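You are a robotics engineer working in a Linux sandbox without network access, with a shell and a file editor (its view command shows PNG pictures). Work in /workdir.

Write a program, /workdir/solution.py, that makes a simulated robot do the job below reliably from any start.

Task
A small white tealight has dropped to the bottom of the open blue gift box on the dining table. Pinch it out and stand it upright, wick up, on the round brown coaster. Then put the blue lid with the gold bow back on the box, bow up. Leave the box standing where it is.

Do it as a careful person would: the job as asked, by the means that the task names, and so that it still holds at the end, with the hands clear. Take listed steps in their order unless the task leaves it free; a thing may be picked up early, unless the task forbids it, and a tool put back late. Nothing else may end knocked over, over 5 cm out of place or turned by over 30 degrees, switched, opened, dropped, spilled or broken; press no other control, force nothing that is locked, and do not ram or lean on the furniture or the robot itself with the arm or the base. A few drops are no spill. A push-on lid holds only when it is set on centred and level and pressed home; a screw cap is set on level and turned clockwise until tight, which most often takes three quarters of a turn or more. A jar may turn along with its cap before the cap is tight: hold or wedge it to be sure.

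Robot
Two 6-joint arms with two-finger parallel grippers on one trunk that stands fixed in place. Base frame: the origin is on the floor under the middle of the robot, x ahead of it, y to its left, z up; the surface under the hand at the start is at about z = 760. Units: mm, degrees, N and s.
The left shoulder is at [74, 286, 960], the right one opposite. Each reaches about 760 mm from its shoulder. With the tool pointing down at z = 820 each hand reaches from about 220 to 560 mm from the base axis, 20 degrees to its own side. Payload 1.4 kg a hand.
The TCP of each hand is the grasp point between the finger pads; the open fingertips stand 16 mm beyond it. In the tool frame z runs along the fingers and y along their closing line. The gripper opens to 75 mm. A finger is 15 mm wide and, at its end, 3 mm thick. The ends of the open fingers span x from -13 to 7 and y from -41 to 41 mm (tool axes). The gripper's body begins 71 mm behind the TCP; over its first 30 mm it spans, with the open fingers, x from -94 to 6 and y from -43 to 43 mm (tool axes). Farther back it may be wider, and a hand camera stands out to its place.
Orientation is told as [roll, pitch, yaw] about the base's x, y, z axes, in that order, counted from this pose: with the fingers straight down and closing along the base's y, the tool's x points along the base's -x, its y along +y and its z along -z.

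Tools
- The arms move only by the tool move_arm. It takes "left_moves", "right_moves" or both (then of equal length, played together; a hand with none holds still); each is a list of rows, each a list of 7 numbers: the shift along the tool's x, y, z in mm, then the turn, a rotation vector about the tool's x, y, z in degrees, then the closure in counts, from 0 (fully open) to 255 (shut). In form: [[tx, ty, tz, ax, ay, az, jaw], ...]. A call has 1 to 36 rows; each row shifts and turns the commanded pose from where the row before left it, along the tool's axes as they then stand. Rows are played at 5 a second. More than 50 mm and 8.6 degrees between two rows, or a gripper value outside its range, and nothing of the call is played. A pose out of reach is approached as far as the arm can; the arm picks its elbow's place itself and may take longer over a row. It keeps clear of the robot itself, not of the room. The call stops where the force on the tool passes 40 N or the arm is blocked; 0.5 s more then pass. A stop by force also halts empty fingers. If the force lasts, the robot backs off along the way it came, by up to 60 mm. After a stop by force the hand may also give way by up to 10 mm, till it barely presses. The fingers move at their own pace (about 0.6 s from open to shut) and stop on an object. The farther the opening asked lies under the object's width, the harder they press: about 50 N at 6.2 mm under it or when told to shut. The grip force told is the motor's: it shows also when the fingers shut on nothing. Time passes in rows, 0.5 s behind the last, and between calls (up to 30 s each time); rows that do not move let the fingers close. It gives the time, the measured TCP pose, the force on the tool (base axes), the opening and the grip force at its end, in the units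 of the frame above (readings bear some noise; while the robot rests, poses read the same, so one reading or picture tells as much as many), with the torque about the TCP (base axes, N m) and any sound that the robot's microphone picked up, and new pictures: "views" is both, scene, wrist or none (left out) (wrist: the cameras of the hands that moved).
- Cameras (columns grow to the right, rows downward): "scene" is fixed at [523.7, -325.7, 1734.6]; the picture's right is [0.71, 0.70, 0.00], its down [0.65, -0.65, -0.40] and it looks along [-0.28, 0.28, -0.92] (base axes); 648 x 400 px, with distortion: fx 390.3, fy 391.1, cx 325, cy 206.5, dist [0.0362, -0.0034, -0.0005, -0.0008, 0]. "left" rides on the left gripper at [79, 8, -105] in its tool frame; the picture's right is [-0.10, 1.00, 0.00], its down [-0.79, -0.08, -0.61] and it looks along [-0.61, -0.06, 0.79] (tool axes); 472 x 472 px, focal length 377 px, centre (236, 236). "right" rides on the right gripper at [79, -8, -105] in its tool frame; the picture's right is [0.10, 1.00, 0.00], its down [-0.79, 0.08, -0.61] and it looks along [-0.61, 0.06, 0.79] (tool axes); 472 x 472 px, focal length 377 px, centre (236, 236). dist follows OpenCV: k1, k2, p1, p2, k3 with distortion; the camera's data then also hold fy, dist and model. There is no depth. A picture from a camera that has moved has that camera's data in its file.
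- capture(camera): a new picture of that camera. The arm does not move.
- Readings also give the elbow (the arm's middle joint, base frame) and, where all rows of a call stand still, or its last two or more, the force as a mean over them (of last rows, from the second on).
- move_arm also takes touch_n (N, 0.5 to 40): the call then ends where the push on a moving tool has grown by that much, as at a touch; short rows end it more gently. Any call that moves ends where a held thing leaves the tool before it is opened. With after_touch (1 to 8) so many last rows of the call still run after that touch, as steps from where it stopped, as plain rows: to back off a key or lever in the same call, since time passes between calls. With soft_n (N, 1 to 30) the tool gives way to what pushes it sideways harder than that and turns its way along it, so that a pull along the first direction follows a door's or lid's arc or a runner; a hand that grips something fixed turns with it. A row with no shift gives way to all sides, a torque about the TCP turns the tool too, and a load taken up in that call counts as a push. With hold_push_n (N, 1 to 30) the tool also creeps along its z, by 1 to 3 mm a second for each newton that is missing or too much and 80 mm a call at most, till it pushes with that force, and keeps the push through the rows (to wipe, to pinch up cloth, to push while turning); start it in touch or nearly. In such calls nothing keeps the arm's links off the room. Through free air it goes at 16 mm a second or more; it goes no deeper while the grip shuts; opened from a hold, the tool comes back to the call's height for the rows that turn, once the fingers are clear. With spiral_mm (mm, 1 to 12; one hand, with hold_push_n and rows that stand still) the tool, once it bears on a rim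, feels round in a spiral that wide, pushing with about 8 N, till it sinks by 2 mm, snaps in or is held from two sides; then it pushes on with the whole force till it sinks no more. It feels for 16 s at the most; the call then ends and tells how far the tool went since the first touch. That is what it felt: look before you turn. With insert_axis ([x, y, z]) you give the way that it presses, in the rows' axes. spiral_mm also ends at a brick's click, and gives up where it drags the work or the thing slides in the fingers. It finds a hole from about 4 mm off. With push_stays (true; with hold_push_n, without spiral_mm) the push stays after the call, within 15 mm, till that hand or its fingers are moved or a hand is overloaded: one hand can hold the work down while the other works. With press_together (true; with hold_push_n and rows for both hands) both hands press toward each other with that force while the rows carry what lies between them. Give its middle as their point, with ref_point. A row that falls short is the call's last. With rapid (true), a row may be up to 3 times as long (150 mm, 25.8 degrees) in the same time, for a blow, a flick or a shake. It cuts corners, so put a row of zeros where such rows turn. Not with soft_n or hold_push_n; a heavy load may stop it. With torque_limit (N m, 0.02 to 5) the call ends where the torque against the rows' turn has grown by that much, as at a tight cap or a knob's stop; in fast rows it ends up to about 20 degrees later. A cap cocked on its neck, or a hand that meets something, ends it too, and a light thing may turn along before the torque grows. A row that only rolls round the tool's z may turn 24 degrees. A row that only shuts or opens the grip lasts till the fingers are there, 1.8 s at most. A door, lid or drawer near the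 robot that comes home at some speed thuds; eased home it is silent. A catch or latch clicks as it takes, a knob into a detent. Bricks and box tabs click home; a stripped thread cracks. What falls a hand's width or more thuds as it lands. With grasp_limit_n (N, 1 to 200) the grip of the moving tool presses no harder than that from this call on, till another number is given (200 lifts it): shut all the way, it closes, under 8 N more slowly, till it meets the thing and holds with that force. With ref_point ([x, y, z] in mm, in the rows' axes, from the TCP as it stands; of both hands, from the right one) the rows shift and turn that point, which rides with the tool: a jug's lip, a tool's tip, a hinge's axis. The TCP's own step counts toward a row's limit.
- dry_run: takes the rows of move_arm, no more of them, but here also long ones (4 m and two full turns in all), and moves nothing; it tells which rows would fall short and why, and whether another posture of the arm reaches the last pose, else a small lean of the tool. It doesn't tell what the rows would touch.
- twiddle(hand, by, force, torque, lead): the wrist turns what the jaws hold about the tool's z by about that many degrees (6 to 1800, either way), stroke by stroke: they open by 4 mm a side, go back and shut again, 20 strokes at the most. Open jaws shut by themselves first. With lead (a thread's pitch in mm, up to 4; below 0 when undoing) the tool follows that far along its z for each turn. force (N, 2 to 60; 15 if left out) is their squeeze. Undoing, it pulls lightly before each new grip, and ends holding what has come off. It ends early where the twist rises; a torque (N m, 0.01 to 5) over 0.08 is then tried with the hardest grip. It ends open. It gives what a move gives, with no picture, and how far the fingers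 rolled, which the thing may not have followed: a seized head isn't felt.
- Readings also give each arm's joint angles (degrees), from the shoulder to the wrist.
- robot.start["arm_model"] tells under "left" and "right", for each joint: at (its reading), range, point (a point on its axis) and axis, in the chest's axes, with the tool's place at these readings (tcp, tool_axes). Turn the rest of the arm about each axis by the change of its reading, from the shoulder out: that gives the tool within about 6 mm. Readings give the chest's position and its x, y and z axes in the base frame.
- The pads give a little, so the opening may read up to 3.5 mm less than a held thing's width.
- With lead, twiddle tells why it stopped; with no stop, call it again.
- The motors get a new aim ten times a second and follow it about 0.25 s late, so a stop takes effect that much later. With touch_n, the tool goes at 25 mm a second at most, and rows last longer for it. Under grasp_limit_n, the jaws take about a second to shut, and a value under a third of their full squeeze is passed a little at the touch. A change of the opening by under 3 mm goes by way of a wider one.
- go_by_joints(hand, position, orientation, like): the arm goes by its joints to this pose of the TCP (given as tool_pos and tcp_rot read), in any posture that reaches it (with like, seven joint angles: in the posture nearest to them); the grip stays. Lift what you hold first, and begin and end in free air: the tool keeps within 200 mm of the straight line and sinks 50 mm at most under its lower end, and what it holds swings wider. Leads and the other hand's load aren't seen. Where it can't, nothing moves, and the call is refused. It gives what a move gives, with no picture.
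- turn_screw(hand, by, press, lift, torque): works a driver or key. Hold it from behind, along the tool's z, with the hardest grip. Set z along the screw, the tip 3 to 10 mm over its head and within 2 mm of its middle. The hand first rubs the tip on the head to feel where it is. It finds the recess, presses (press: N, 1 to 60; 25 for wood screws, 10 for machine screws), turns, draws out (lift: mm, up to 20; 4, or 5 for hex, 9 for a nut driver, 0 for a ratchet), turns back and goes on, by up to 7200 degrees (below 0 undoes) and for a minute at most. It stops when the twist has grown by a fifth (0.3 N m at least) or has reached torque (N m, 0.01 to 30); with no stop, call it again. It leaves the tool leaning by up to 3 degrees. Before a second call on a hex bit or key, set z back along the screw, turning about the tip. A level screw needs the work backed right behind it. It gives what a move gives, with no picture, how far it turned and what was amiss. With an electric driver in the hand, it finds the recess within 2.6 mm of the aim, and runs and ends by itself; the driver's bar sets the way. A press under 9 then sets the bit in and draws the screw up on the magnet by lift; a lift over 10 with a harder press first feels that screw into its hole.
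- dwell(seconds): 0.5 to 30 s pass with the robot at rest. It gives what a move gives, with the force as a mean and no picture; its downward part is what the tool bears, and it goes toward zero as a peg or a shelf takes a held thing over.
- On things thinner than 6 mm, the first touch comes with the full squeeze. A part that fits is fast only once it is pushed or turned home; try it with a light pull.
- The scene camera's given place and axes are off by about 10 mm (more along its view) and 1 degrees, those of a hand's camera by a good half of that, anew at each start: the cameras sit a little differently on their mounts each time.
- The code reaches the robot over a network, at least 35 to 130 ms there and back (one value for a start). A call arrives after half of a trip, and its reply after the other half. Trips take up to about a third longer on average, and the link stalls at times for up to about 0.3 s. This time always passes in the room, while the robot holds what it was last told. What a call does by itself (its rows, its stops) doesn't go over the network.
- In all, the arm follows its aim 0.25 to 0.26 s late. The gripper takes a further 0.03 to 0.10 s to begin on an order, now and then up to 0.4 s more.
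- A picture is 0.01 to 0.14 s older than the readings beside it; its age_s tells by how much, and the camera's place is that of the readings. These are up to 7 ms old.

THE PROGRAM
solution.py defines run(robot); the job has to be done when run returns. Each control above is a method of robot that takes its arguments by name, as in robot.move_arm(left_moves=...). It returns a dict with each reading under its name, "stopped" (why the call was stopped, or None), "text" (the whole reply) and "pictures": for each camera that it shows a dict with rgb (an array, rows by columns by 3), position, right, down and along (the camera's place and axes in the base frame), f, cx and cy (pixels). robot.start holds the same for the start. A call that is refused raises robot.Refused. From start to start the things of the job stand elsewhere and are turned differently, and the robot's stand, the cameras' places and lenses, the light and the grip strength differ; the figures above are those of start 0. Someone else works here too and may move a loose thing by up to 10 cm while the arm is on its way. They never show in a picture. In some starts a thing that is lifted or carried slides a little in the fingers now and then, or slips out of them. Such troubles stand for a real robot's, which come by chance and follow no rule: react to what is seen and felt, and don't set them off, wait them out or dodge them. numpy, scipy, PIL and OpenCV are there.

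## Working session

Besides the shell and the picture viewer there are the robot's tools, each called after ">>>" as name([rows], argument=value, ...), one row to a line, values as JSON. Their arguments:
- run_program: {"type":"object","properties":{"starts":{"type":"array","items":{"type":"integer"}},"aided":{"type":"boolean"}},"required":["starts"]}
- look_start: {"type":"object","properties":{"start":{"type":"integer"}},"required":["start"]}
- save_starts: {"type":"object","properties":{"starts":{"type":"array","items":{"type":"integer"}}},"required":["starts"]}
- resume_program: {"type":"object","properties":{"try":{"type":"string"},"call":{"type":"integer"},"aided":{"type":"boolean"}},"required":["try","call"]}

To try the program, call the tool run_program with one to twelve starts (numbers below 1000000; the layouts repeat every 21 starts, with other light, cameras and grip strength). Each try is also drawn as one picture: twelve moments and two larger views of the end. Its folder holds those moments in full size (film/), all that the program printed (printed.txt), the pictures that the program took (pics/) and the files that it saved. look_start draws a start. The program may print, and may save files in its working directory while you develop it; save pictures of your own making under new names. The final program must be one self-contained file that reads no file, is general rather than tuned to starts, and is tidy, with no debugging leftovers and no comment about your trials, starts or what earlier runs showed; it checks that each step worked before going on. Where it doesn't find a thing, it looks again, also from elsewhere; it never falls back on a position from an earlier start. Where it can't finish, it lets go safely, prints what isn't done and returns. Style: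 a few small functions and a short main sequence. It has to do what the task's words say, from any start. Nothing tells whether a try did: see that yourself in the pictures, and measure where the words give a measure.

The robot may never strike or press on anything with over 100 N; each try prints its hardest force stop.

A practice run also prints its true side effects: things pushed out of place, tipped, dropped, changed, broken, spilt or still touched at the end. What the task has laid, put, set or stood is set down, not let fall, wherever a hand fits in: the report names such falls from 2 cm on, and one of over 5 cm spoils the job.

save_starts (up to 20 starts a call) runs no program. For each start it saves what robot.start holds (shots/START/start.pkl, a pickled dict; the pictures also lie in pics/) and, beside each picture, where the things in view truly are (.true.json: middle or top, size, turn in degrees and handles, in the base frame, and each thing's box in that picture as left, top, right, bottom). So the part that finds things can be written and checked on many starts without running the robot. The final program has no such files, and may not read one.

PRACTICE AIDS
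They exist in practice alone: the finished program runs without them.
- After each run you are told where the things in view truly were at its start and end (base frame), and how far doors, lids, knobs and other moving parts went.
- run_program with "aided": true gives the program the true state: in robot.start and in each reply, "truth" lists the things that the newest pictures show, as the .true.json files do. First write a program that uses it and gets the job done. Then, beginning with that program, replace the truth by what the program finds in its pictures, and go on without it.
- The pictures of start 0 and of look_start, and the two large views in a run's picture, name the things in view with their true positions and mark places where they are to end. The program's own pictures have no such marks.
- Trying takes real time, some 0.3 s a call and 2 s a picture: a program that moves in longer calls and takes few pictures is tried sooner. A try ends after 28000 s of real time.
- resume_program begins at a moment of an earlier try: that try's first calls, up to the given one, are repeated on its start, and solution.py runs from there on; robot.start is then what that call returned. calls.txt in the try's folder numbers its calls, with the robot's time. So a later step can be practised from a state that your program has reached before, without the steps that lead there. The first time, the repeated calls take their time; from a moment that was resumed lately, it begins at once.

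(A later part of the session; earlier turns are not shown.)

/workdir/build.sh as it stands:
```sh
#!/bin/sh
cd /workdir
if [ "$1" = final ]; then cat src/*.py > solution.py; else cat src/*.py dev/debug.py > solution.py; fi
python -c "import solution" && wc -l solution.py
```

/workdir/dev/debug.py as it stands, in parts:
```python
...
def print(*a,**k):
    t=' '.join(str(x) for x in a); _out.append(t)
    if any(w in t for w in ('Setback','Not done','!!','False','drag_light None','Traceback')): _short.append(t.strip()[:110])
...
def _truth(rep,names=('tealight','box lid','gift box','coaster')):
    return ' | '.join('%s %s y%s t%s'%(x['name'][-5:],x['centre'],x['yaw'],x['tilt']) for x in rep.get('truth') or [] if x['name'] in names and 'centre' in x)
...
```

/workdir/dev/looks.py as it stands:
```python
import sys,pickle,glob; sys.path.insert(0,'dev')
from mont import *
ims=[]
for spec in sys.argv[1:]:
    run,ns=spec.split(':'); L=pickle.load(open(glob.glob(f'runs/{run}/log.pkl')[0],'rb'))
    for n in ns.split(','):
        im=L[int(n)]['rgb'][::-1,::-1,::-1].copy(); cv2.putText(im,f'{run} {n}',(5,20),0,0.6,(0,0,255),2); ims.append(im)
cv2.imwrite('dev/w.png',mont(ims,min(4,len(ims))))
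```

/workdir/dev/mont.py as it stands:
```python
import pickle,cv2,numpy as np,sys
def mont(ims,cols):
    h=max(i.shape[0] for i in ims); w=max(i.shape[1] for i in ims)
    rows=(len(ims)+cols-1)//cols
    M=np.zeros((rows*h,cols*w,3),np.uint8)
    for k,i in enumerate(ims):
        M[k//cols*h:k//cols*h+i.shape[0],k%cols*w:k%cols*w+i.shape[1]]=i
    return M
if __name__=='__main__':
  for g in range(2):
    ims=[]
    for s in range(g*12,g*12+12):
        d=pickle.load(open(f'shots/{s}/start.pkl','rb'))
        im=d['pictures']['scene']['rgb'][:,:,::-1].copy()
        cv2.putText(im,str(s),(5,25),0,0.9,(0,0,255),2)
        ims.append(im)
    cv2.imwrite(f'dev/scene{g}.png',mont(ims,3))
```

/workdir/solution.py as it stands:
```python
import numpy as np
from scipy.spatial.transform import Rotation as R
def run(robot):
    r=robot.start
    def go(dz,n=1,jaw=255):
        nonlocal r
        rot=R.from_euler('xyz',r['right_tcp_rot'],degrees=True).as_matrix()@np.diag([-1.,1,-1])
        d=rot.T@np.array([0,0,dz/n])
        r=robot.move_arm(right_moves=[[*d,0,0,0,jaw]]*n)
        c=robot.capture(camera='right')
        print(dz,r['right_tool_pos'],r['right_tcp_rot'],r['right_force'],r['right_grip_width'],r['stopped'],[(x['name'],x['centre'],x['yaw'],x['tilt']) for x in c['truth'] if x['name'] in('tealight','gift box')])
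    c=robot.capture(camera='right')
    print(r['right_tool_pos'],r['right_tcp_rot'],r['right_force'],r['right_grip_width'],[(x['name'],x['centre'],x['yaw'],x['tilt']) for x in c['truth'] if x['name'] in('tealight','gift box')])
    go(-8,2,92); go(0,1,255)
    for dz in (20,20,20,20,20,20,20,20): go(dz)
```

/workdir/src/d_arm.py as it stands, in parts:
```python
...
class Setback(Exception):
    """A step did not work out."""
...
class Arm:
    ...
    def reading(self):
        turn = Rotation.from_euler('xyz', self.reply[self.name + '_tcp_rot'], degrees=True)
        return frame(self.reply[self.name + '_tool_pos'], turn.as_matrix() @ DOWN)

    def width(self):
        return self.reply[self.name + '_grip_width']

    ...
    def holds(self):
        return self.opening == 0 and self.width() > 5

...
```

>>> resume_program(try="015_start61", call=53, aided=true)

```text
start 61: the program ran to its end; ended at 71 s after 21 calls; force stops 0; side effects: none; picture: runs/017_start61/film.png
truly, at the start (base frame, mm): tealight middle [520.0, -183.0, 772.0], turned -90.0 degrees; coaster top [635.0, -336.0, 766.0], turned -95.0 degrees; box lid middle [430.0, 125.0, 786.0], turned 68.0 degrees; gift box middle [520.0, -183.0, 808.0], turned -90.0 degrees; napkin ring middle [370.0, -303.0, 774.0], turned -90.0 degrees; coaster middle [635.0, -336.0, 763.0], turned -95.0 degrees
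truly, at the end (base frame, mm): tealight middle [526.0, -166.0, 772.0], turned -104.0 degrees; coaster top [635.0, -336.0, 766.0], turned -95.0 degrees; box lid middle [430.0, 125.0, 786.0], turned 68.0 degrees; gift box middle [522.0, -181.0, 808.0], turned -90.0 degrees; coaster middle [635.0, -336.0, 763.0], turned -95.0 degrees; deer figurine middle [765.0, 126.0, 845.0], turned 118.0 degrees
[529.5, -165.4, 794.1] [9.9, -36.2, -7.3] [-1.0, -0.6, 1.2] 48.1 [('tealight', [536.0, -173.0, 772.0], -95.0, 0), ('gift box', [520.0, -183.0, 808.0], -90.0, 0)]
-8 [531.6, -165.1, 793.0] [10.1, -36.8, -7.5] [-2.6, -0.5, 4.2] 48.1 None [('tealight', [537.0, -172.0, 772.0], -95.0, 0), ('gift box', [522.0, -183.0, 808.0], -90.0, 0)]
0 [532.9, -165.4, 793.3] [10.2, -37.2, -7.8] [-3.0, -0.9, 4.3] 37.4 None [('tealight', [538.0, -170.0, 773.0], -94.0, 1), ('gift box', [522.0, -181.0, 808.0], -90.0, 0)]
20 [529.1, -166.1, 795.0] [9.6, -36.0, -7.4] [-0.3, -0.3, -2.0] 37.4 None [('tealight', [534.0, -172.0, 773.0], -94.0, 1), ('gift box', [522.0, -181.0, 808.0], -90.0, 0)]
20 [523.5, -168.6, 809.8] [8.9, -34.7, -7.0] [2.7, 1.4, -4.3] 37.4 None [('tealight', [527.0, -173.0, 787.0], -95.0, 3), ('gift box', [522.0, -181.0, 808.0], -90.0, 0)]
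20 [523.6, -168.4, 831.2] [9.0, -34.9, -7.1] [-1.8, -0.8, -1.7] 37.4 None [('tealight', [528.0, -173.0, 809.0], -95.0, 2), ('gift box', [522.0, -181.0, 808.0], -90.0, 0)]
20 [523.5, -168.1, 850.4] [9.0, -34.8, -7.0] [2.2, 2.2, -3.3] 38.5 None [('tealight', [527.0, -166.0, 773.0], -104.0, 0), ('gift box', [522.0, -181.0, 808.0], -90.0, 0)]
20 [525.4, -168.1, 871.0] [9.1, -35.3, -7.1] [2.0, 0.7, 1.4] 0.0 stopped in row 1 (right hand): the held thing left the tool; the commanded pose is now the measured one [('tealight', [526.0, -166.0, 772.0], -104.0, 0), ('gift box', [522.0, -181.0, 808.0], -90.0, 0)]
20 [520.5, -168.8, 879.4] [8.4, -33.9, -6.7] [2.4, 1.1, -2.3] 0.0 None [('tealight', [526.0, -166.0, 772.0], -104.0, 0), ('gift box', [522.0, -181.0, 808.0], -90.0, 0)]
20 [522.8, -168.3, 902.0] [8.7, -34.4, -6.9] [0.0, -0.8, -2.3] 0.0 None [('tealight', [526.0, -166.0, 772.0], -104.0, 0), ('gift box', [522.0, -181.0, 808.0], -90.0, 0)]
20 [522.9, -168.5, 920.7] [8.7, -34.3, -6.8] [0.0, 0.4, -3.9] 0.0 None [('tealight', [526.0, -166.0, 772.0], -104.0, 0), ('gift box', [522.0, -181.0, 808.0], -90.0, 0)]
```

```bash
cd /workdir && cat > dev/drop.py <<'E'

# ---- development only: loosen the fingers once, to practise the recovery
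_play3=Arm.play; _dropped=[]
def _pl3(self,steps):
    f=sys._getframe(1); names=[]
    while f: names.append(f.f_code.co_name); f=f.f_back
    rng=np.random.default_rng(int(abs(self.robot.start['left_tool_pos'][0]*1000+self.robot.start['right_tool_pos'][1]*7777)))
    where,nth=DROPS[rng.integers(len(DROPS))]; frac=rng.uniform(0.25,1)
    if where in names and self.holds() and len(_dropped)<=nth:
        _dropped.append(1)
        if len(_dropped)==nth+1:
            k=max(1,int(round(frac*len(steps)))); jaw=int(255*(1-(self.width()+9)/75))
            rows=[[*map(float,s),255] for s in steps[:k]]+[[0]*6+[jaw]]*4+[[0]*6+[255]]*3
            self.reply=self.robot.move_arm(**{self.name+'_moves':rows[-36:]}); self.command=self.reading()
            r=self.robot.capture(camera='scene')
            print('  !! DROP',where,nth,k,len(steps),_truth(r,('tealight',) if 'light' in where else ('box lid',)))
            raise Setback('dropped')
    _play3(self,steps)
Arm.play=_pl3
E
./build.sh; (echo "DROPS=[('place_light',0),('place_light',0),('place_light',1)]"; cat dev/drop.py) >> solution.py; python -c "import solution"
```

```text
1035 solution.py
```

>>> run_program(starts=[0,1,2,3,4,5,6,7], aided=true)

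```text
start 0: the program ran to its end; ended at 286 s after 246 calls; force stops 0; side effects: tealight tipped; picture: runs/018_start0/film.png
truly, at the start (base frame, mm): tealight middle [470.0, -127.0, 772.0], turned -90.0 degrees; coaster top [329.0, -381.0, 766.0], turned 41.0 degrees; box lid middle [334.0, 157.0, 786.0], turned 117.0 degrees; gift box middle [470.0, -127.0, 808.0], turned -90.0 degrees; napkin ring middle [320.0, -247.0, 774.0], turned -90.0 degrees; coaster middle [329.0, -381.0, 763.0], turned 41.0 degrees
truly, at the end (base frame, mm): tealight middle [335.0, -382.0, 774.0], turned 116.0 degrees; coaster top [331.0, -382.0, 766.0], turned 41.0 degrees; box lid middle [334.0, 157.0, 786.0], turned 117.0 degrees; gift box middle [470.0, -127.0, 808.0], turned -90.0 degrees; napkin ring middle [315.0, -253.0, 774.0], turned -94.0 degrees; coaster middle [331.0, -382.0, 763.0], turned 41.0 degrees; jar lid middle [642.0, 400.0, 816.0], turned -10.0 degrees
!! DROP place_light 0 4 9 light [365.0, -249.0, 768.0] y-122.0 t180; Setback: dropped; shows_wick False; shows_wick False; shows_wick False; Setback: the tealight does not stand on the coaster; shows_wick False; shows_wick False; shows_wick False; Setback: the tealight does not stand on the coaster; shows_wick False; shows_wick False; shows_wick False; Setback: the tealight does not stand on the coaster; shows_wick False; shows_wick False; shows_wick False; Setback: the tealight does not stand on the coaster; shows_wick False; shows_wick False; shows_wick False; Setback: the tealight does not stand on the coaster; Not done: the tealight is not on the coaster, and the lid is not on the box.

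start 1: the program ran to its end; ended at 178 s after 148 calls; force stops 0; side effects: none; picture: runs/018_start1/film.png
truly, at the start (base frame, mm): tealight middle [520.0, -162.0, 772.0], turned -90.0 degrees; coaster top [570.0, -339.0, 766.0], turned 52.0 degrees; box lid middle [517.0, 78.0, 786.0], turned 38.0 degrees; gift box middle [520.0, -162.0, 808.0], turned -90.0 degrees; napkin ring middle [370.0, -282.0, 774.0], turned -90.0 degrees; coaster middle [570.0, -339.0, 763.0], turned 52.0 degrees
truly, at the end (base frame, mm): tealight middle [571.0, -338.0, 774.0], turned -89.0 degrees; coaster top [570.0, -339.0, 766.0], turned 52.0 degrees; box lid middle [525.0, -160.0, 857.0], turned 1.0 degrees; gift box middle [525.0, -160.0, 808.0], turned -90.0 degrees; napkin ring middle [370.0, -282.0, 774.0], turned -90.0 degrees; coaster middle [570.0, -339.0, 763.0], turned 52.0 degrees; jar lid middle [692.0, 400.0, 816.0], turned -10.0 degrees
!! DROP place_light 0 1 1 light [510.0, -166.0, 772.0] y-90.0 t0; Setback: dropped; pinch_light False; pinch_light False; Setback: the lid hangs askew

start 2: the program ran to its end; ended at 377 s after 370 calls; force stops 0; side effects: tealight was dropped, not set down; picture: runs/018_start2/film.png
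truly, at the start (base frame, mm): tealight middle [520.0, 162.0, 772.0], turned -90.0 degrees; coaster top [498.0, 6.0, 766.0], turned -14.0 degrees; box lid middle [452.0, 375.0, 786.0], turned -178.0 degrees; gift box middle [520.0, 162.0, 808.0], turned -90.0 degrees; napkin ring middle [370.0, 42.0, 774.0], turned -90.0 degrees; coaster middle [498.0, 6.0, 763.0], turned -14.0 degrees
truly, at the end (base frame, mm): tealight middle [515.0, 164.0, 772.0], turned -90.0 degrees; coaster top [498.0, 6.0, 766.0], turned -14.0 degrees; box lid middle [452.0, 375.0, 786.0], turned -178.0 degrees; gift box middle [520.0, 162.0, 808.0], turned -90.0 degrees; napkin ring middle [370.0, 42.0, 774.0], turned -90.0 degrees; coaster middle [498.0, 6.0, 763.0], turned -14.0 degrees; jar lid middle [692.0, 450.0, 816.0], turned -10.0 degrees
!! DROP place_light 0 1 1 light [515.0, 164.0, 772.0] y-90.0 t0; Setback: dropped; pinch_light False; pinch_light False; pinch_light False; pinch_light False; pinch_light False; pinch_light False; Setback: the tealight was not caught; pinch_light False; pinch_light False; pinch_light False; pinch_light False; pinch_light False; pinch_light False; Setback: the tealight was not caught; pinch_light False; pinch_light False; pinch_light False; pinch_light False; pinch_light False; pinch_light False; Setback: the tealight was not caught; pinch_light False; pinch_light False; pinch_light False; pinch_light False; pinch_light False; pinch_light False; Setback: the tealight was not caught; pinch_light False; pinch_light False; pinch_light False; pinch_light False; pinch_light False; pinch_light False; Setback: the tealight was not caught; Not done: the tealight is not on the coaster, and the lid

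start 3: the program ran to its end; ended at 395 s after 300 calls; force stops 0; side effects: none; picture: runs/018_start3/film.png
truly, at the start (base frame, mm): tealight middle [520.0, -110.0, 772.0], turned -90.0 degrees; coaster top [589.0, -412.0, 766.0], turned -94.0 degrees; box lid middle [454.0, 143.0, 786.0], turned -23.0 degrees; gift box middle [520.0, -110.0, 808.0], turned -90.0 degrees; napkin ring middle [370.0, -230.0, 774.0], turned -90.0 degrees; coaster middle [589.0, -412.0, 763.0], turned -94.0 degrees
truly, at the end (base frame, mm): tealight middle [594.0, -413.0, 774.0], turned 167.0 degrees; coaster top [589.0, -412.0, 766.0], turned -94.0 degrees; box lid middle [523.0, -107.0, 857.0], turned 1.0 degrees; gift box middle [523.0, -107.0, 808.0], turned -89.0 degrees; napkin ring middle [370.0, -230.0, 774.0], turned -90.0 degrees; coaster middle [589.0, -412.0, 763.0], turned -94.0 degrees; jar lid middle [692.0, 450.0, 816.0], turned -10.0 degrees
!! DROP place_light 0 1 1 light [519.0, -107.0, 772.0] y-90.0 t0; Setback: dropped; pinch_light False; drag_light None; drag_light None; drag_light None; drag_light None; drag_light None; Setback: the tealight was not caught; drag_light None; drag_light None; drag_light None; drag_light None; drag_light None; drag_light None; Setback: the tealight was not caught; pinch_light False; pinch_light False

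start 4: the program ran to its end; ended at 224 s after 171 calls; force stops 0; side effects: tealight was dropped, not set down; picture: runs/018_start4/film.png
truly, at the start (base frame, mm): tealight middle [520.0, -247.0, 772.0], turned -90.0 degrees; coaster top [571.0, -443.0, 766.0], turned -70.0 degrees; box lid middle [388.0, -48.0, 786.0], turned 89.0 degrees; gift box middle [520.0, -247.0, 808.0], turned -90.0 degrees; napkin ring middle [370.0, -367.0, 774.0], turned -90.0 degrees; coaster middle [571.0, -443.0, 763.0], turned -70.0 degrees
truly, at the end (base frame, mm): tealight middle [511.0, -360.0, 768.0], turned 16.0 degrees; coaster top [577.0, -444.0, 766.0], turned -74.0 degrees; box lid middle [388.0, -48.0, 786.0], turned 89.0 degrees; gift box middle [520.0, -247.0, 808.0], turned -90.0 degrees; napkin ring middle [370.0, -367.0, 774.0], turned -90.0 degrees; coaster middle [577.0, -444.0, 763.0], turned -74.0 degrees; jar lid middle [692.0, 400.0, 816.0], turned -10.0 degrees
pinch_light False; !! DROP place_light 0 10 11 light [511.0, -360.0, 768.0] y16.0 t0; Setback: dropped; Setback: the tealight has gone; Setback: the tealight has gone; Setback: the tealight has gone; Setback: the tealight has gone; Setback: the tealight has gone; Not done: the tealight is not on the coaster, and the lid is not on the box.

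start 5: the program ran to its end; ended at 385 s after 359 calls; force stops 0; side effects: tealight was dropped, not set down; picture: runs/018_start5/film.png
truly, at the start (base frame, mm): tealight middle [417.0, 0.0, 772.0], turned -90.0 degrees; coaster top [332.0, -233.0, 766.0], turned -38.0 degrees; box lid middle [345.0, 329.0, 786.0], turned -116.0 degrees; gift box middle [417.0, 0.0, 808.0], turned -90.0 degrees; napkin ring middle [267.0, -120.0, 774.0], turned -90.0 degrees; coaster middle [332.0, -233.0, 763.0], turned -38.0 degrees
truly, at the end (base frame, mm): tealight middle [413.0, -4.0, 772.0], turned -89.0 degrees; coaster top [332.0, -233.0, 766.0], turned -38.0 degrees; box lid middle [345.0, 329.0, 786.0], turned -116.0 degrees; gift box middle [417.0, 0.0, 808.0], turned -90.0 degrees; coaster middle [332.0, -233.0, 763.0], turned -38.0 degrees; napkin ring middle [267.0, -120.0, 774.0], turned -90.0 degrees; jar lid middle [642.0, 450.0, 816.0], turned -10.0 degrees
!! DROP place_light 0 1 1 light [414.0, -4.0, 772.0] y-90.0 t0; Setback: dropped; pinch_light False; pinch_light False; pinch_light False; pinch_light False; pinch_light False; pinch_light False; Setback: the tealight was not caught; pinch_light False; pinch_light False; pinch_light False; pinch_light False; pinch_light False; pinch_light False; Setback: the tealight was not caught; pinch_light False; pinch_light False; pinch_light False; pinch_light False; pinch_light False; pinch_light False; Setback: the tealight was not caught; pinch_light False; pinch_light False; pinch_light False; pinch_light False; pinch_light False; pinch_light False; Setback: the tealight was not caught; pinch_light False; pinch_light False; pinch_light False; pinch_light False; pinch_light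 False; pinch_light False; Setback: the tealight was not caught; Not done: the tealight is not on the coaster, and the lid

start 6: the program ran to its end; ended at 518 s after 422 calls; force stops 0; side effects: none; picture: runs/018_start6/film.png
truly, at the start (base frame, mm): tealight middle [520.0, -143.0, 772.0], turned -90.0 degrees; coaster top [561.0, -358.0, 766.0], turned 25.0 degrees; box lid middle [404.0, 117.0, 786.0], turned 60.0 degrees; gift box middle [520.0, -143.0, 808.0], turned -90.0 degrees; napkin ring middle [370.0, -263.0, 774.0], turned -90.0 degrees; coaster middle [561.0, -358.0, 763.0], turned 25.0 degrees
truly, at the end (base frame, mm): tealight middle [564.0, -353.0, 774.0], turned -113.0 degrees; coaster top [562.0, -358.0, 766.0], turned 25.0 degrees; box lid middle [527.0, -139.0, 857.0], turned 1.0 degrees; gift box middle [526.0, -139.0, 808.0], turned -89.0 degrees; napkin ring middle [370.0, -263.0, 774.0], turned -90.0 degrees; coaster middle [562.0, -358.0, 763.0], turned 25.0 degrees
pinch_light False; drag_light None; !! DROP place_light 0 1 1 light [529.0, -131.0, 772.0] y-91.0 t0; Setback: dropped; pinch_light False; pinch_light False; pinch_light False; pinch_light False; pinch_light False; pinch_light False; Setback: the tealight was not caught; pinch_light False; pinch_light False; pinch_light False; pinch_light False; pinch_light False; pinch_light False; Setback: the tealight was not caught; pinch_light False; pinch_light False; pinch_light False; pinch_light False; pinch_light False; pinch_light False; Setback: the tealight was not caught; pinch_light False; pinch_light False; pinch_light False; pinch_light False; pinch_light False; pinch_light False; Setback: the tealight was not caught; pinch_light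 False; pinch_light False

start 7: the program ran to its end; ended at 260 s after 223 calls; force stops 0; side effects: none; picture: runs/018_start7/film.png
truly, at the start (base frame, mm): tealight middle [470.0, 151.0, 772.0], turned -90.0 degrees; coaster top [404.0, -117.0, 766.0], turned 112.0 degrees; box lid middle [329.0, 377.0, 786.0], turned 39.0 degrees; gift box middle [470.0, 151.0, 808.0], turned -90.0 degrees; napkin ring middle [320.0, 31.0, 774.0], turned -90.0 degrees; coaster middle [404.0, -117.0, 763.0], turned 112.0 degrees
truly, at the end (base frame, mm): tealight middle [404.0, -121.0, 774.0], turned 175.0 degrees; coaster top [404.0, -117.0, 766.0], turned 112.0 degrees; box lid middle [329.0, 377.0, 786.0], turned 39.0 degrees; gift box middle [470.0, 151.0, 808.0], turned -90.0 degrees; coaster middle [404.0, -117.0, 763.0], turned 112.0 degrees; napkin ring middle [320.0, 31.0, 774.0], turned -90.0 degrees; jar lid middle [642.0, 450.0, 816.0], turned -10.0 degrees; small snowy fir tree middle [735.0, 324.0, 950.0], turned -115.0 degrees
!! DROP place_light 0 6 7 light [362.0, -28.0, 768.0] y-133.0 t0; Setback: dropped; Setback: the lid is not in sight; Setback: the lid is not in sight; Setback: the lid is not in sight; Setback: the lid is not in sight; Setback: the lid is not in sight; Setback: the lid is not in sight; Not done: the lid is not on the box.
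```

```bash
cd /workdir; grep -A32 "DROP" runs/018_start2/dbg.txt | cut -c1-200 | grep -v "track\|correct"; echo; grep -A60 "DROP" runs/018_start4/dbg.txt | cut -c1-200 | grep "find_light\|Setback\|look_at"; echo;  grep -A400 "DROP" runs/018_start7/dbg.txt | grep -A30 "shut_box" | cut -c1-200 | head -40
```

```text
  !! DROP place_light 0 1 1 light [515.0, 164.0, 772.0] y-90.0 t0
Setback: dropped
  move l park<retreat<clear t=32 [312.9 324.3 953.9] y-0 t11 m60 miss [-0.6 -0.1  4.4] w 75.0
  move l watch<survey<stand_light t=34 [481.6 165.9 970.5] y-18 t12 m40 miss [ 0.3 -2.3  8.8] w 75.0
  look 4 l watch<survey<stand_light mount 1.00 light [515.0, 164.0, 772.0] y-90.0 t0 | x lid [452.0, 375.0, 786.0] y-178.0 t0 | t box [520.0, 162.0, 808.0] y-90.0 t0 | aster [498.0, 6.0, 763.0] y-14.0
  move l park<survey<stand_light t=36 [312.5 323.3 952.6] y-0 t11 m60 miss [-0.1 -0.2  4. ] w 75.0
  move r watch<survey<stand_light t=40 [457.3  79.3 941.8] y44 t32 m23 miss [-0.   0.9  3. ] w 75.0
  look 5 r watch<survey<stand_light mount 0.98 light [515.0, 164.0, 772.0] y-90.0 t0 | x lid [452.0, 375.0, 786.0] y-178.0 t0 | t box [520.0, 162.0, 808.0] y-90.0 t0 | aster [498.0, 6.0, 763.0] y-14.0
  move r park<survey<stand_light t=43 [ 309.2 -336.3  961. ] y-1 t15 m61 miss [-0.3 -0.   1. ] w 75.0
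    find_coaster [510.3  -7.8 760. ] y-0.0 s0.0
  move l watch<look_into_box<locate_light t=45 [515.2 151.8 920.3] y1 t10 m37 miss [ 1.5 -0.   9.1] w 75.0
  look 6 l watch<look_into_box<locate_light mount 1.00 light [515.0, 164.0, 772.0] y-90.0 t0 | x lid [452.0, 375.0, 786.0] y-178.0 t0 | t box [520.0, 162.0, 808.0] y-90.0 t0 | aster [498.0, 6.0, 763.0
    find_light [-5.3  2.2  4. ] y-0.0 s0.0
  move l watch<look_into_box<look_at_light t=46 [516.5 150.3 920.3] y1 t10 m36 miss [ 1.8  0.9 10.5] w 75.0
  look 7 l watch<look_into_box<look_at_light mount 1.00 light [515.0, 164.0, 772.0] y-90.0 t0 | x lid [452.0, 375.0, 786.0] y-178.0 t0 | t box [520.0, 162.0, 808.0] y-90.0 t0 | aster [498.0, 6.0, 763.
    find_light [-5.6  2.7  4. ] y-0.0 s0.0
  move l travel<pinch_light<fetch_light t=48 [522.3 152.4 910. ] y1 t22 m84 miss [ 2.6 -0.5  7.4] w 47.9
  move l travel<pinch_light<fetch_light t=48 [522.3 152.4 879.3] y1 t22 m97 miss [ 3.7 -2.5 12. ] w 47.9
  move l pinch_light<fetch_light<stand_light t=50 [522.3 152.4 806.3] y1 t22 m119 miss [ 4.4 -1.5 10.2] w 47.9
  move l pinch_light<fetch_light<stand_light t=51 [522.3 152.4 784.3] y1 t22 m124 miss [ 5.1 -1.9  9.9] w 47.9
    pinch_light False
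  move l watch<look_into_box<locate_light t=54 [516.1 149.7 920.3] y1 t10 m36 miss [1.2 0.3 9.2] w 75.0
  look 8 l watch<look_into_box<locate_light mount 1.00 light [515.0, 164.0, 772.0] y-90.0 t0 | x lid [452.0, 375.0, 786.0] y-178.0 t0 | t box [520.0, 162.0, 808.0] y-90.0 t0 | aster [498.0, 6.0, 763.0

Setback: dropped
    find_light None
    find_light None
    find_light None
    find_light None
    find_light None
    find_light None
    find_light [ 528.8 -356.2  760. ] y-0.0 s0.0
  move r watch<look_at_light<fetch_light t=78 [ 529.3 -337.   900. ] y-92 t10 m46 miss [2.8 1.4 6.6] w 75.0
  look 13 r watch<look_at_light<fetch_light mount 0.98 light [511.0, -360.0, 768.0] y16.0 t0 | x lid [388.0, -48.0, 786.0] y89.0 t0 | t box [520.0, -247.0, 808.0] y-90.0 t0 | aster [577.0, -444.0, 763
    find_light None
Setback: the tealight has gone

  move l watch<survey<shut_box t=85 [417.  170.8 970.2] y-20 t12 m40 miss [-0.3 -3.9 -3. ] w 74.6
  look 13 l watch<survey<shut_box mount 0.98 light [404.0, -121.0, 774.0] y175.0 t0 | x lid [329.0, 377.0, 786.0] y39.0 t0 | t box [470.0, 151.0, 808.0] y-90.0 t0 | aster [404.0, -117.0, 763.0] y112.0
    track box_edges 0.99 [467.5 153.5 760.9] y0.9 s0.2
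    correct l [ 0.   0.   0.9 -0.1  0.2 -0. ] => [-5.   3.6 -1.7] [-0.7 -0.7 -0. ]
  move l park<survey<shut_box t=87 [297.2 331.6 958.4] y-0 t16 m56 miss [ 0.2 -0.3 -1.4] w 74.6
  move r watch<survey<shut_box t=90 [402.3  96.  954.5] y33 t24 m12 miss [0.1 1.  5.1] w 74.9
  look 14 r watch<survey<shut_box mount 1.00 light [404.0, -121.0, 774.0] y175.0 t0 | x lid [329.0, 377.0, 786.0] y39.0 t0 | t box [470.0, 151.0, 808.0] y-90.0 t0 | aster [404.0, -117.0, 763.0] y112.0
    track box_edges 0.92 [467.8 152.4 760.2] y0.6 s0.2
    correct r [ 0.3 -1.1  0.2 -0.1 -0.2 -0.2] => [-5.6  3.5 -2.2] [ 0.4 -1.4  1.3]
  move r park<survey<shut_box t=94 [ 298.7 -325.1  957.9] y1 t16 m60 miss [ 0.5 -0.8  2.4] w 74.9
    track lid_edges 0.44 None
  move l watch<search<shut_box t=96 [337.6 266.1 980.1] y-7 t20 m62 miss [ 3.1 -1.5 -3.4] w 74.6
  look 15 l watch<search<shut_box mount 0.98 light [404.0, -121.0, 774.0] y175.0 t0 | x lid [329.0, 377.0, 786.0] y39.0 t0 | t box [470.0, 151.0, 808.0] y-90.0 t0 | aster [404.0, -117.0, 763.0] y112.0
    track lid_edges 0.32 None
  move l park<search<shut_box t=97 [297.2 331.6 958.4] y-0 t16 m56 miss [ 3.7 -0.3 -1.7] w 74.6
  move r watch<search<shut_box t=98 [ 337.5 -266.2  979.6] y7 t20 m60 miss [-0.1 -1.5 -0.5] w 74.9
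  look 16 r watch<search<shut_box mount 1.00 light [404.0, -121.0, 774.0] y175.0 t0 | x lid [329.0, 377.0, 786.0] y39.0 t0 | t box [470.0, 151.0, 808.0] y-90.0 t0 | aster [404.0, -117.0, 763.0] y112.0
  move r park<search<shut_box t=99 [ 298.7 -325.1  957.9] y1 t16 m60 miss [1.7 0.8 0.3] w 74.9
  move l watch<search<shut_box t=101 [356.1 119.4 980.1] y-31 t20 m61 miss [ 1.9 -2.1 -1.8] w 74.6
  look 17 l watch<search<shut_box mount 0.98 light [404.0, -121.0, 774.0] y175.0 t0 | x lid [329.0, 377.0, 786.0] y39.0 t0 | t box [470.0, 151.0, 808.0] y-90.0 t0 | aster [404.0, -117.0, 763.0] y112.0
  move l park<search<shut_box t=104 [297.2 331.6 958.4] y-0 t16 m56 miss [ 4.2  0.5 -2.7] w 74.6
  move r watch<search<shut_box t=105 [ 356.  -119.5  979.6] y31 t20 m60 miss [-1.1  0.3  1.8] w 74.9
  look 18 r watch<search<shut_box mount 1.00 light [404.0, -121.0, 774.0] y175.0 t0 | x lid [329.0, 377.0, 786.0] y39.0 t0 | t box [470.0, 151.0, 808.0] y-90.0 t0 | aster [404.0, -117.0, 763.0] y112.0
    track lid_edges 0.17 None
  move r park<search<shut_box t=108 [ 298.7 -325.1  957.9] y1 t16 m60 miss [ 2.6 -3.2  0.9] w 74.9
  move l watch<search<shut_box t=109 [344.7 404.1 980.1] y20 t20 m63 miss [ 1.1 -1.3 -3.6] w 74.6
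  look 19 l watch<search<shut_box mount 0.98 light [404.0, -121.0, 774.0] y175.0 t0 | x lid [329.0, 377.0, 786.0] y39.0 t0 | t box [470.0, 151.0, 808.0] y-90.0 t0 | aster [404.0, -117.0, 763.0] y112.0
  move l park<search<shut_box t=110 [297.2 331.6 958.4] y-0 t16 m56 miss [ 3.4 -1.6 -0.7] w 74.6
  move r watch<search<shut_box t=111 [ 344.6 -404.2  979.6] y-20 t20 m61 miss [-0.3 -2.4 -0.9] w 74.9
  look 20 r watch<search<shut_box mount 1.00 light [404.0, -121.0, 774.0] y175.0 t0 | x lid [329.0, 377.0, 786.0] y39.0 t0 | t box [470.0, 151.0, 808.0] y-90.0 t0 | aster [404.0, -117.0, 763.0] y112.0
  move r park<search<shut_box t=113 [ 298.7 -325.1  957.9] y1 t16 m60 miss [ 2.6 -2.3  2.2] w 74.9
Setback: the lid is not in sight
    track box_edges 0.93 [467.5 153.6 758.6] y-0.2 s3.6
  move l watch<survey<shut_box t=115 [416.9 171.7 970.2] y-20 t12 m39 miss [ 1.  -5.  -1.5] w 74.6
  look 21 l watch<survey<shut_box mount 0.98 light [404.0, -121.0, 774.0] y175.0 t0 | x lid [329.0, 377.0, 786.0] y39.0 t0 | t box [470.0, 151.0, 808.0] y-90.0 t0 | aster [404.0, -117.0, 763.0] y112.0
    track box_edges 0.69 [467.4 159.7 763.9] y1.0 s4.6
    correct l [ 0.   0.   3.9  4.6 -0.4 -0. ] => [-2.9 33.5 -6.9] [-5.2 -0.4  0. ]
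  move l park<survey<shut_box t=117 [298.3 347.9 953.8] y0 t15 m60 miss [ 2.7 -2.7 -0. ] w 74.6
  move r watch<survey<shut_box t=120 [403.8  87.9 948.7] y48 t28 m34 miss [-0.9 -2.3  2.8] w 74.9
  look 22 r watch<survey<shut_box mount 1.00 light [404.0, -121.0, 774.0] y175.0 t0 | x lid [329.0, 377.0, 786.0] y39.0 t0 | t box [470.0, 151.0, 808.0] y-90.0 t0 | aster [404.0, -117.0, 763.0] y112.0
```

```bash
cd /workdir && python dev/looks.py 018_start4:13 018_start7:15,17,19,21 018_start0:10,11,12 ; ls runs/018_start7/pics | grep scene.png | head; grep -n "look 1[0-2] " runs/018_start0/dbg.txt | cut -c1-140
```

```text
000_scene.png
003_scene.png
011_scene.png
026_scene.png
029_scene.png
037_scene.png
046_scene.png
047_scene.png
078_scene.png
086_scene.png
76:  look 10 r watch<place_light<stand_light mount 1.00 light [264.0, -361.0, 897.0] y-170.0 t177 | x lid [334.0, 157.0, 786.0] y117.0 t0 | 
80:  look 11 r place_light<stand_light<attempt mount 1.00 light [321.0, -380.0, 827.0] y-171.0 t179 | x lid [334.0, 157.0, 786.0] y117.0 t0 
87:  look 12 r watch<light_stands<stand_light mount 1.00 light [332.0, -382.0, 774.0] y-171.0 t180 | x lid [334.0, 157.0, 786.0] y117.0 t0 |
```

View /workdir/dev/w.png

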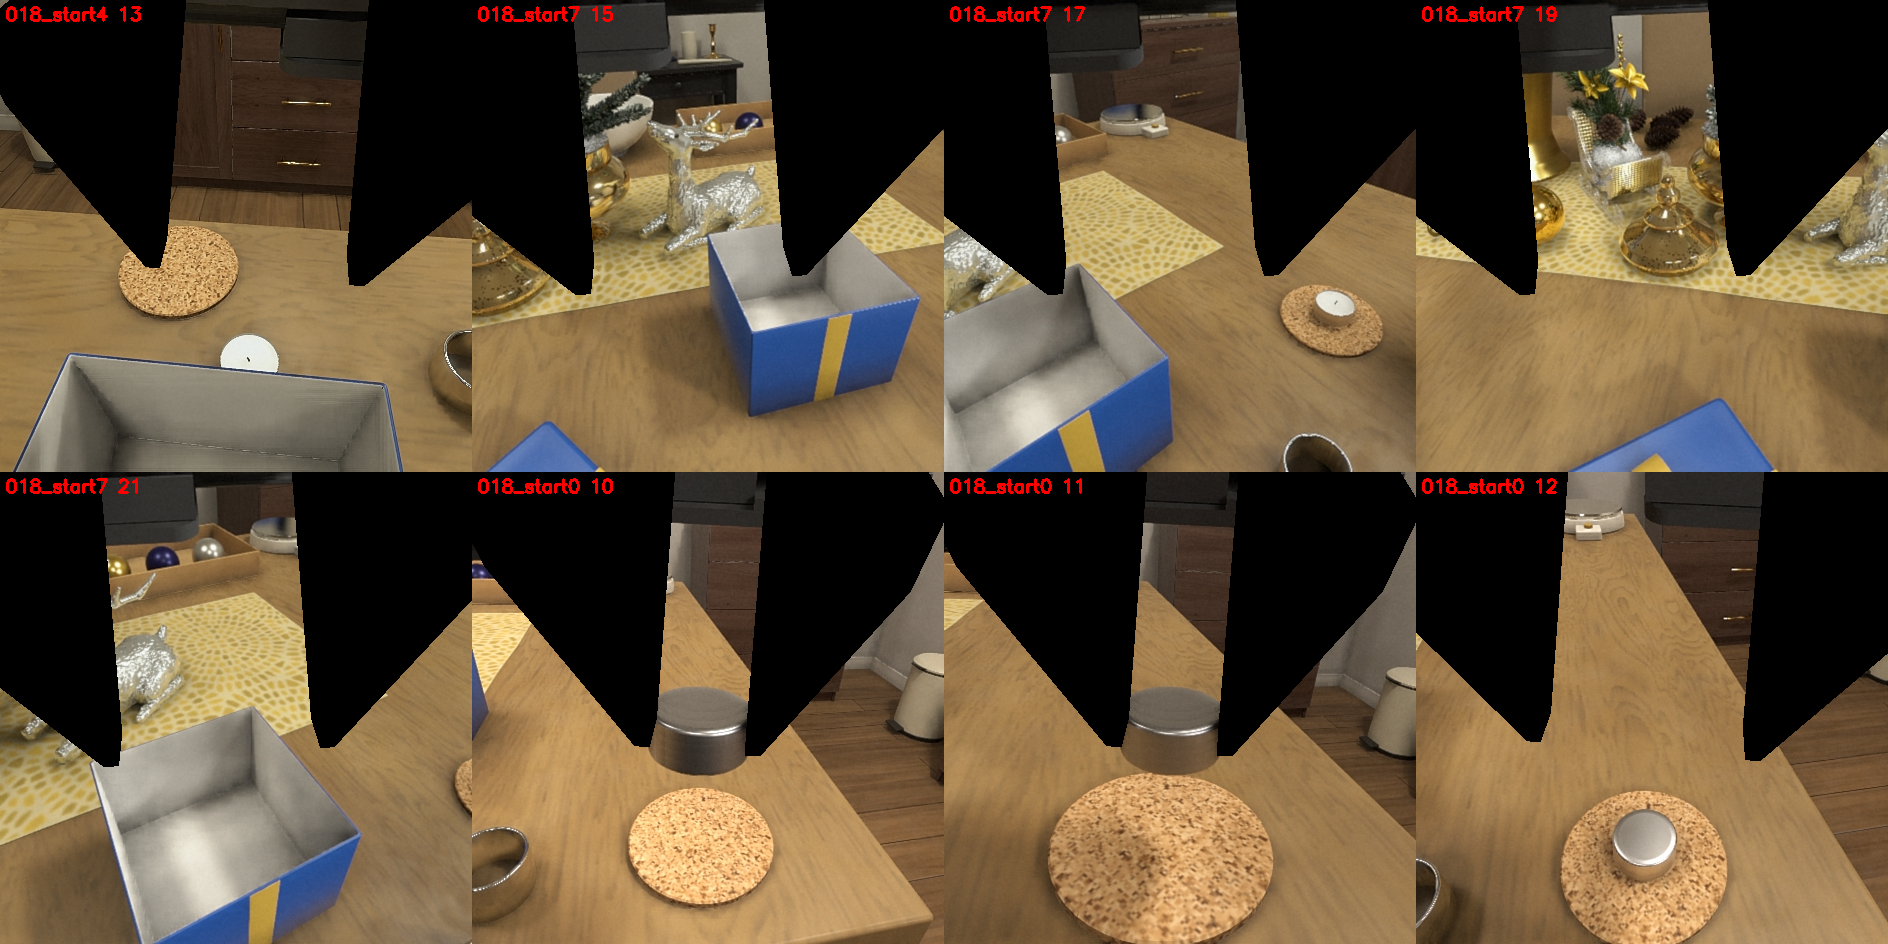

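```bash
cd /workdir && python - <<'E'
import glob,re,collections,numpy as np
d=collections.defaultdict(list)
for f in sorted(glob.glob('runs/01[1458]*/dbg.txt')):
    last=''
    for l in open(f):
        if l.startswith('  look'): last=l.split()[3].split('<')[0]+'<'+l.split()[3].split('<')[1]; n=l.split()[1]
        elif l.startswith('  move'): last='scene'; n='-'
        m=re.match(r'\s+track (\w+) ([\d.]+)',l)
        if m: d[m[1],last or 'scene'].append((float(m[2]),f.split('/')[1],n))
for k,v in sorted(d.items()):
    v.sort(); print(k,len(v),np.percentile([x[0] for x in v],[5,25,50]).round(2),v[:4])
E
python - <<'E'
import sys,glob; sys.path.insert(0,'/workdir/dev')
from mont import *
ims=[cv2.imread(f) for f in ['/workdir/runs/018_start7/pics/046_scene.png','/workdir/runs/018_start4/pics/'+sorted(x.split('/')[-1] for x in glob.glob('/workdir/runs/018_start4/pics/*scene.png'))[-1]]]
cv2.imwrite('/workdir/dev/w.png',mont([cv2.resize(i,None,fx=1.4,fy=1.4) for i in ims],2))
E
```

```text
('box_edges', 'scene') 137 [0.82 0.88 0.92] [(0.77, '015_start54', '-'), (0.8, '014_start48', '-'), (0.8, '018_start3', '-'), (0.8, '018_start3', '-')]
('box_edges', 'watch<look_into_box') 374 [0.7  0.78 0.81] [(0.57, '015_start52', '2'), (0.59, '015_start52', '3'), (0.6, '014_start51', '2'), (0.63, '011_start22', '3')]
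('box_edges', 'watch<survey') 252 [0.8  0.89 0.93] [(0.67, '018_start7', '45'), (0.69, '018_start7', '21'), (0.77, '011_start12', '0'), (0.78, '018_start5', '0')]
('covered_box_edges', 'lid_on_box<measure') 207 [0.79 0.92 0.93] [(0.74, '015_start56', '20'), (0.78, '015_start56', '16'), (0.78, '015_start56', '17'), (0.78, '015_start56', '19')]
('covered_box_edges', 'lid_on_box<seat_lid') 39 [0.79 0.93 0.93] [(0.74, '015_start56', '21'), (0.79, '014_start51', '28'), (0.79, '015_start58', '21'), (0.81, '011_start12', '26')]
('lid_edges', 'lid_in_hand<lay_lid') 6 [0.71 0.72 0.77] [(0.71, '018_start3', '50'), (0.71, '018_start3', '51'), (0.77, '014_start45', '14'), (0.77, '014_start45', '15')]
('lid_edges', 'lid_in_hand<seat_lid') 40 [0.68 0.71 0.75] [(0.66, '015_start58', '15'), (0.68, '014_start50', '15'), (0.68, '014_start50', '21'), (0.68, '015_start52', '15')]
('lid_edges', 'lid_in_hand<take_lid') 43 [0.68 0.71 0.73] [(0.36, '018_start1', '21'), (0.61, '018_start3', '49'), (0.68, '015_start52', '13'), (0.68, '015_start54', '13')]
('lid_edges', 'lid_on_box<measure') 207 [0.64 0.76 0.81] [(0.52, '014_start50', '26'), (0.57, '015_start56', '20'), (0.58, '014_start51', '27'), (0.59, '014_start47', '20')]
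('lid_edges', 'lid_on_box<seat_lid') 39 [0.58 0.6  0.64] [(0.56, '011_start12', '26'), (0.56, '015_start62', '21'), (0.58, '011_start25', '23'), (0.58, '014_start47', '21')]
('lid_edges', 'scene') 46 [0.55 0.97 1.  ] [(0.44, '018_start7', '-'), (0.48, '018_start7', '-'), (0.5, '018_start7', '-'), (0.69, '014_start47', '-')]
('lid_edges', 'take_lid<shut_box') 86 [0.61 0.66 0.8 ] [(0.56, '018_start3', '48'), (0.58, '015_start52', '12'), (0.6, '014_start44', '12'), (0.6, '015_start61', '26')]
('lid_edges', 'watch<search') 14 [0.15 0.17 0.18] [(0.14, '018_start7', '23'), (0.16, '018_start7', '42'), (0.17, '018_start7', '18'), (0.17, '018_start7', '50')]
('lid_edges', 'watch<shut_box') 43 [0.97 1.   1.  ] [(0.95, '014_start45', '18'), (0.96, '018_start3', '54'), (0.97, '014_start49', '13'), (0.97, '015_start52', '9')]
('lid_edges', 'watch<take_lid') 43 [0.97 1.   1.  ] [(0.94, '015_start58', '10'), (0.95, '015_start60', '10'), (0.97, '011_start18', '14'), (0.98, '014_start45', '19')]
```

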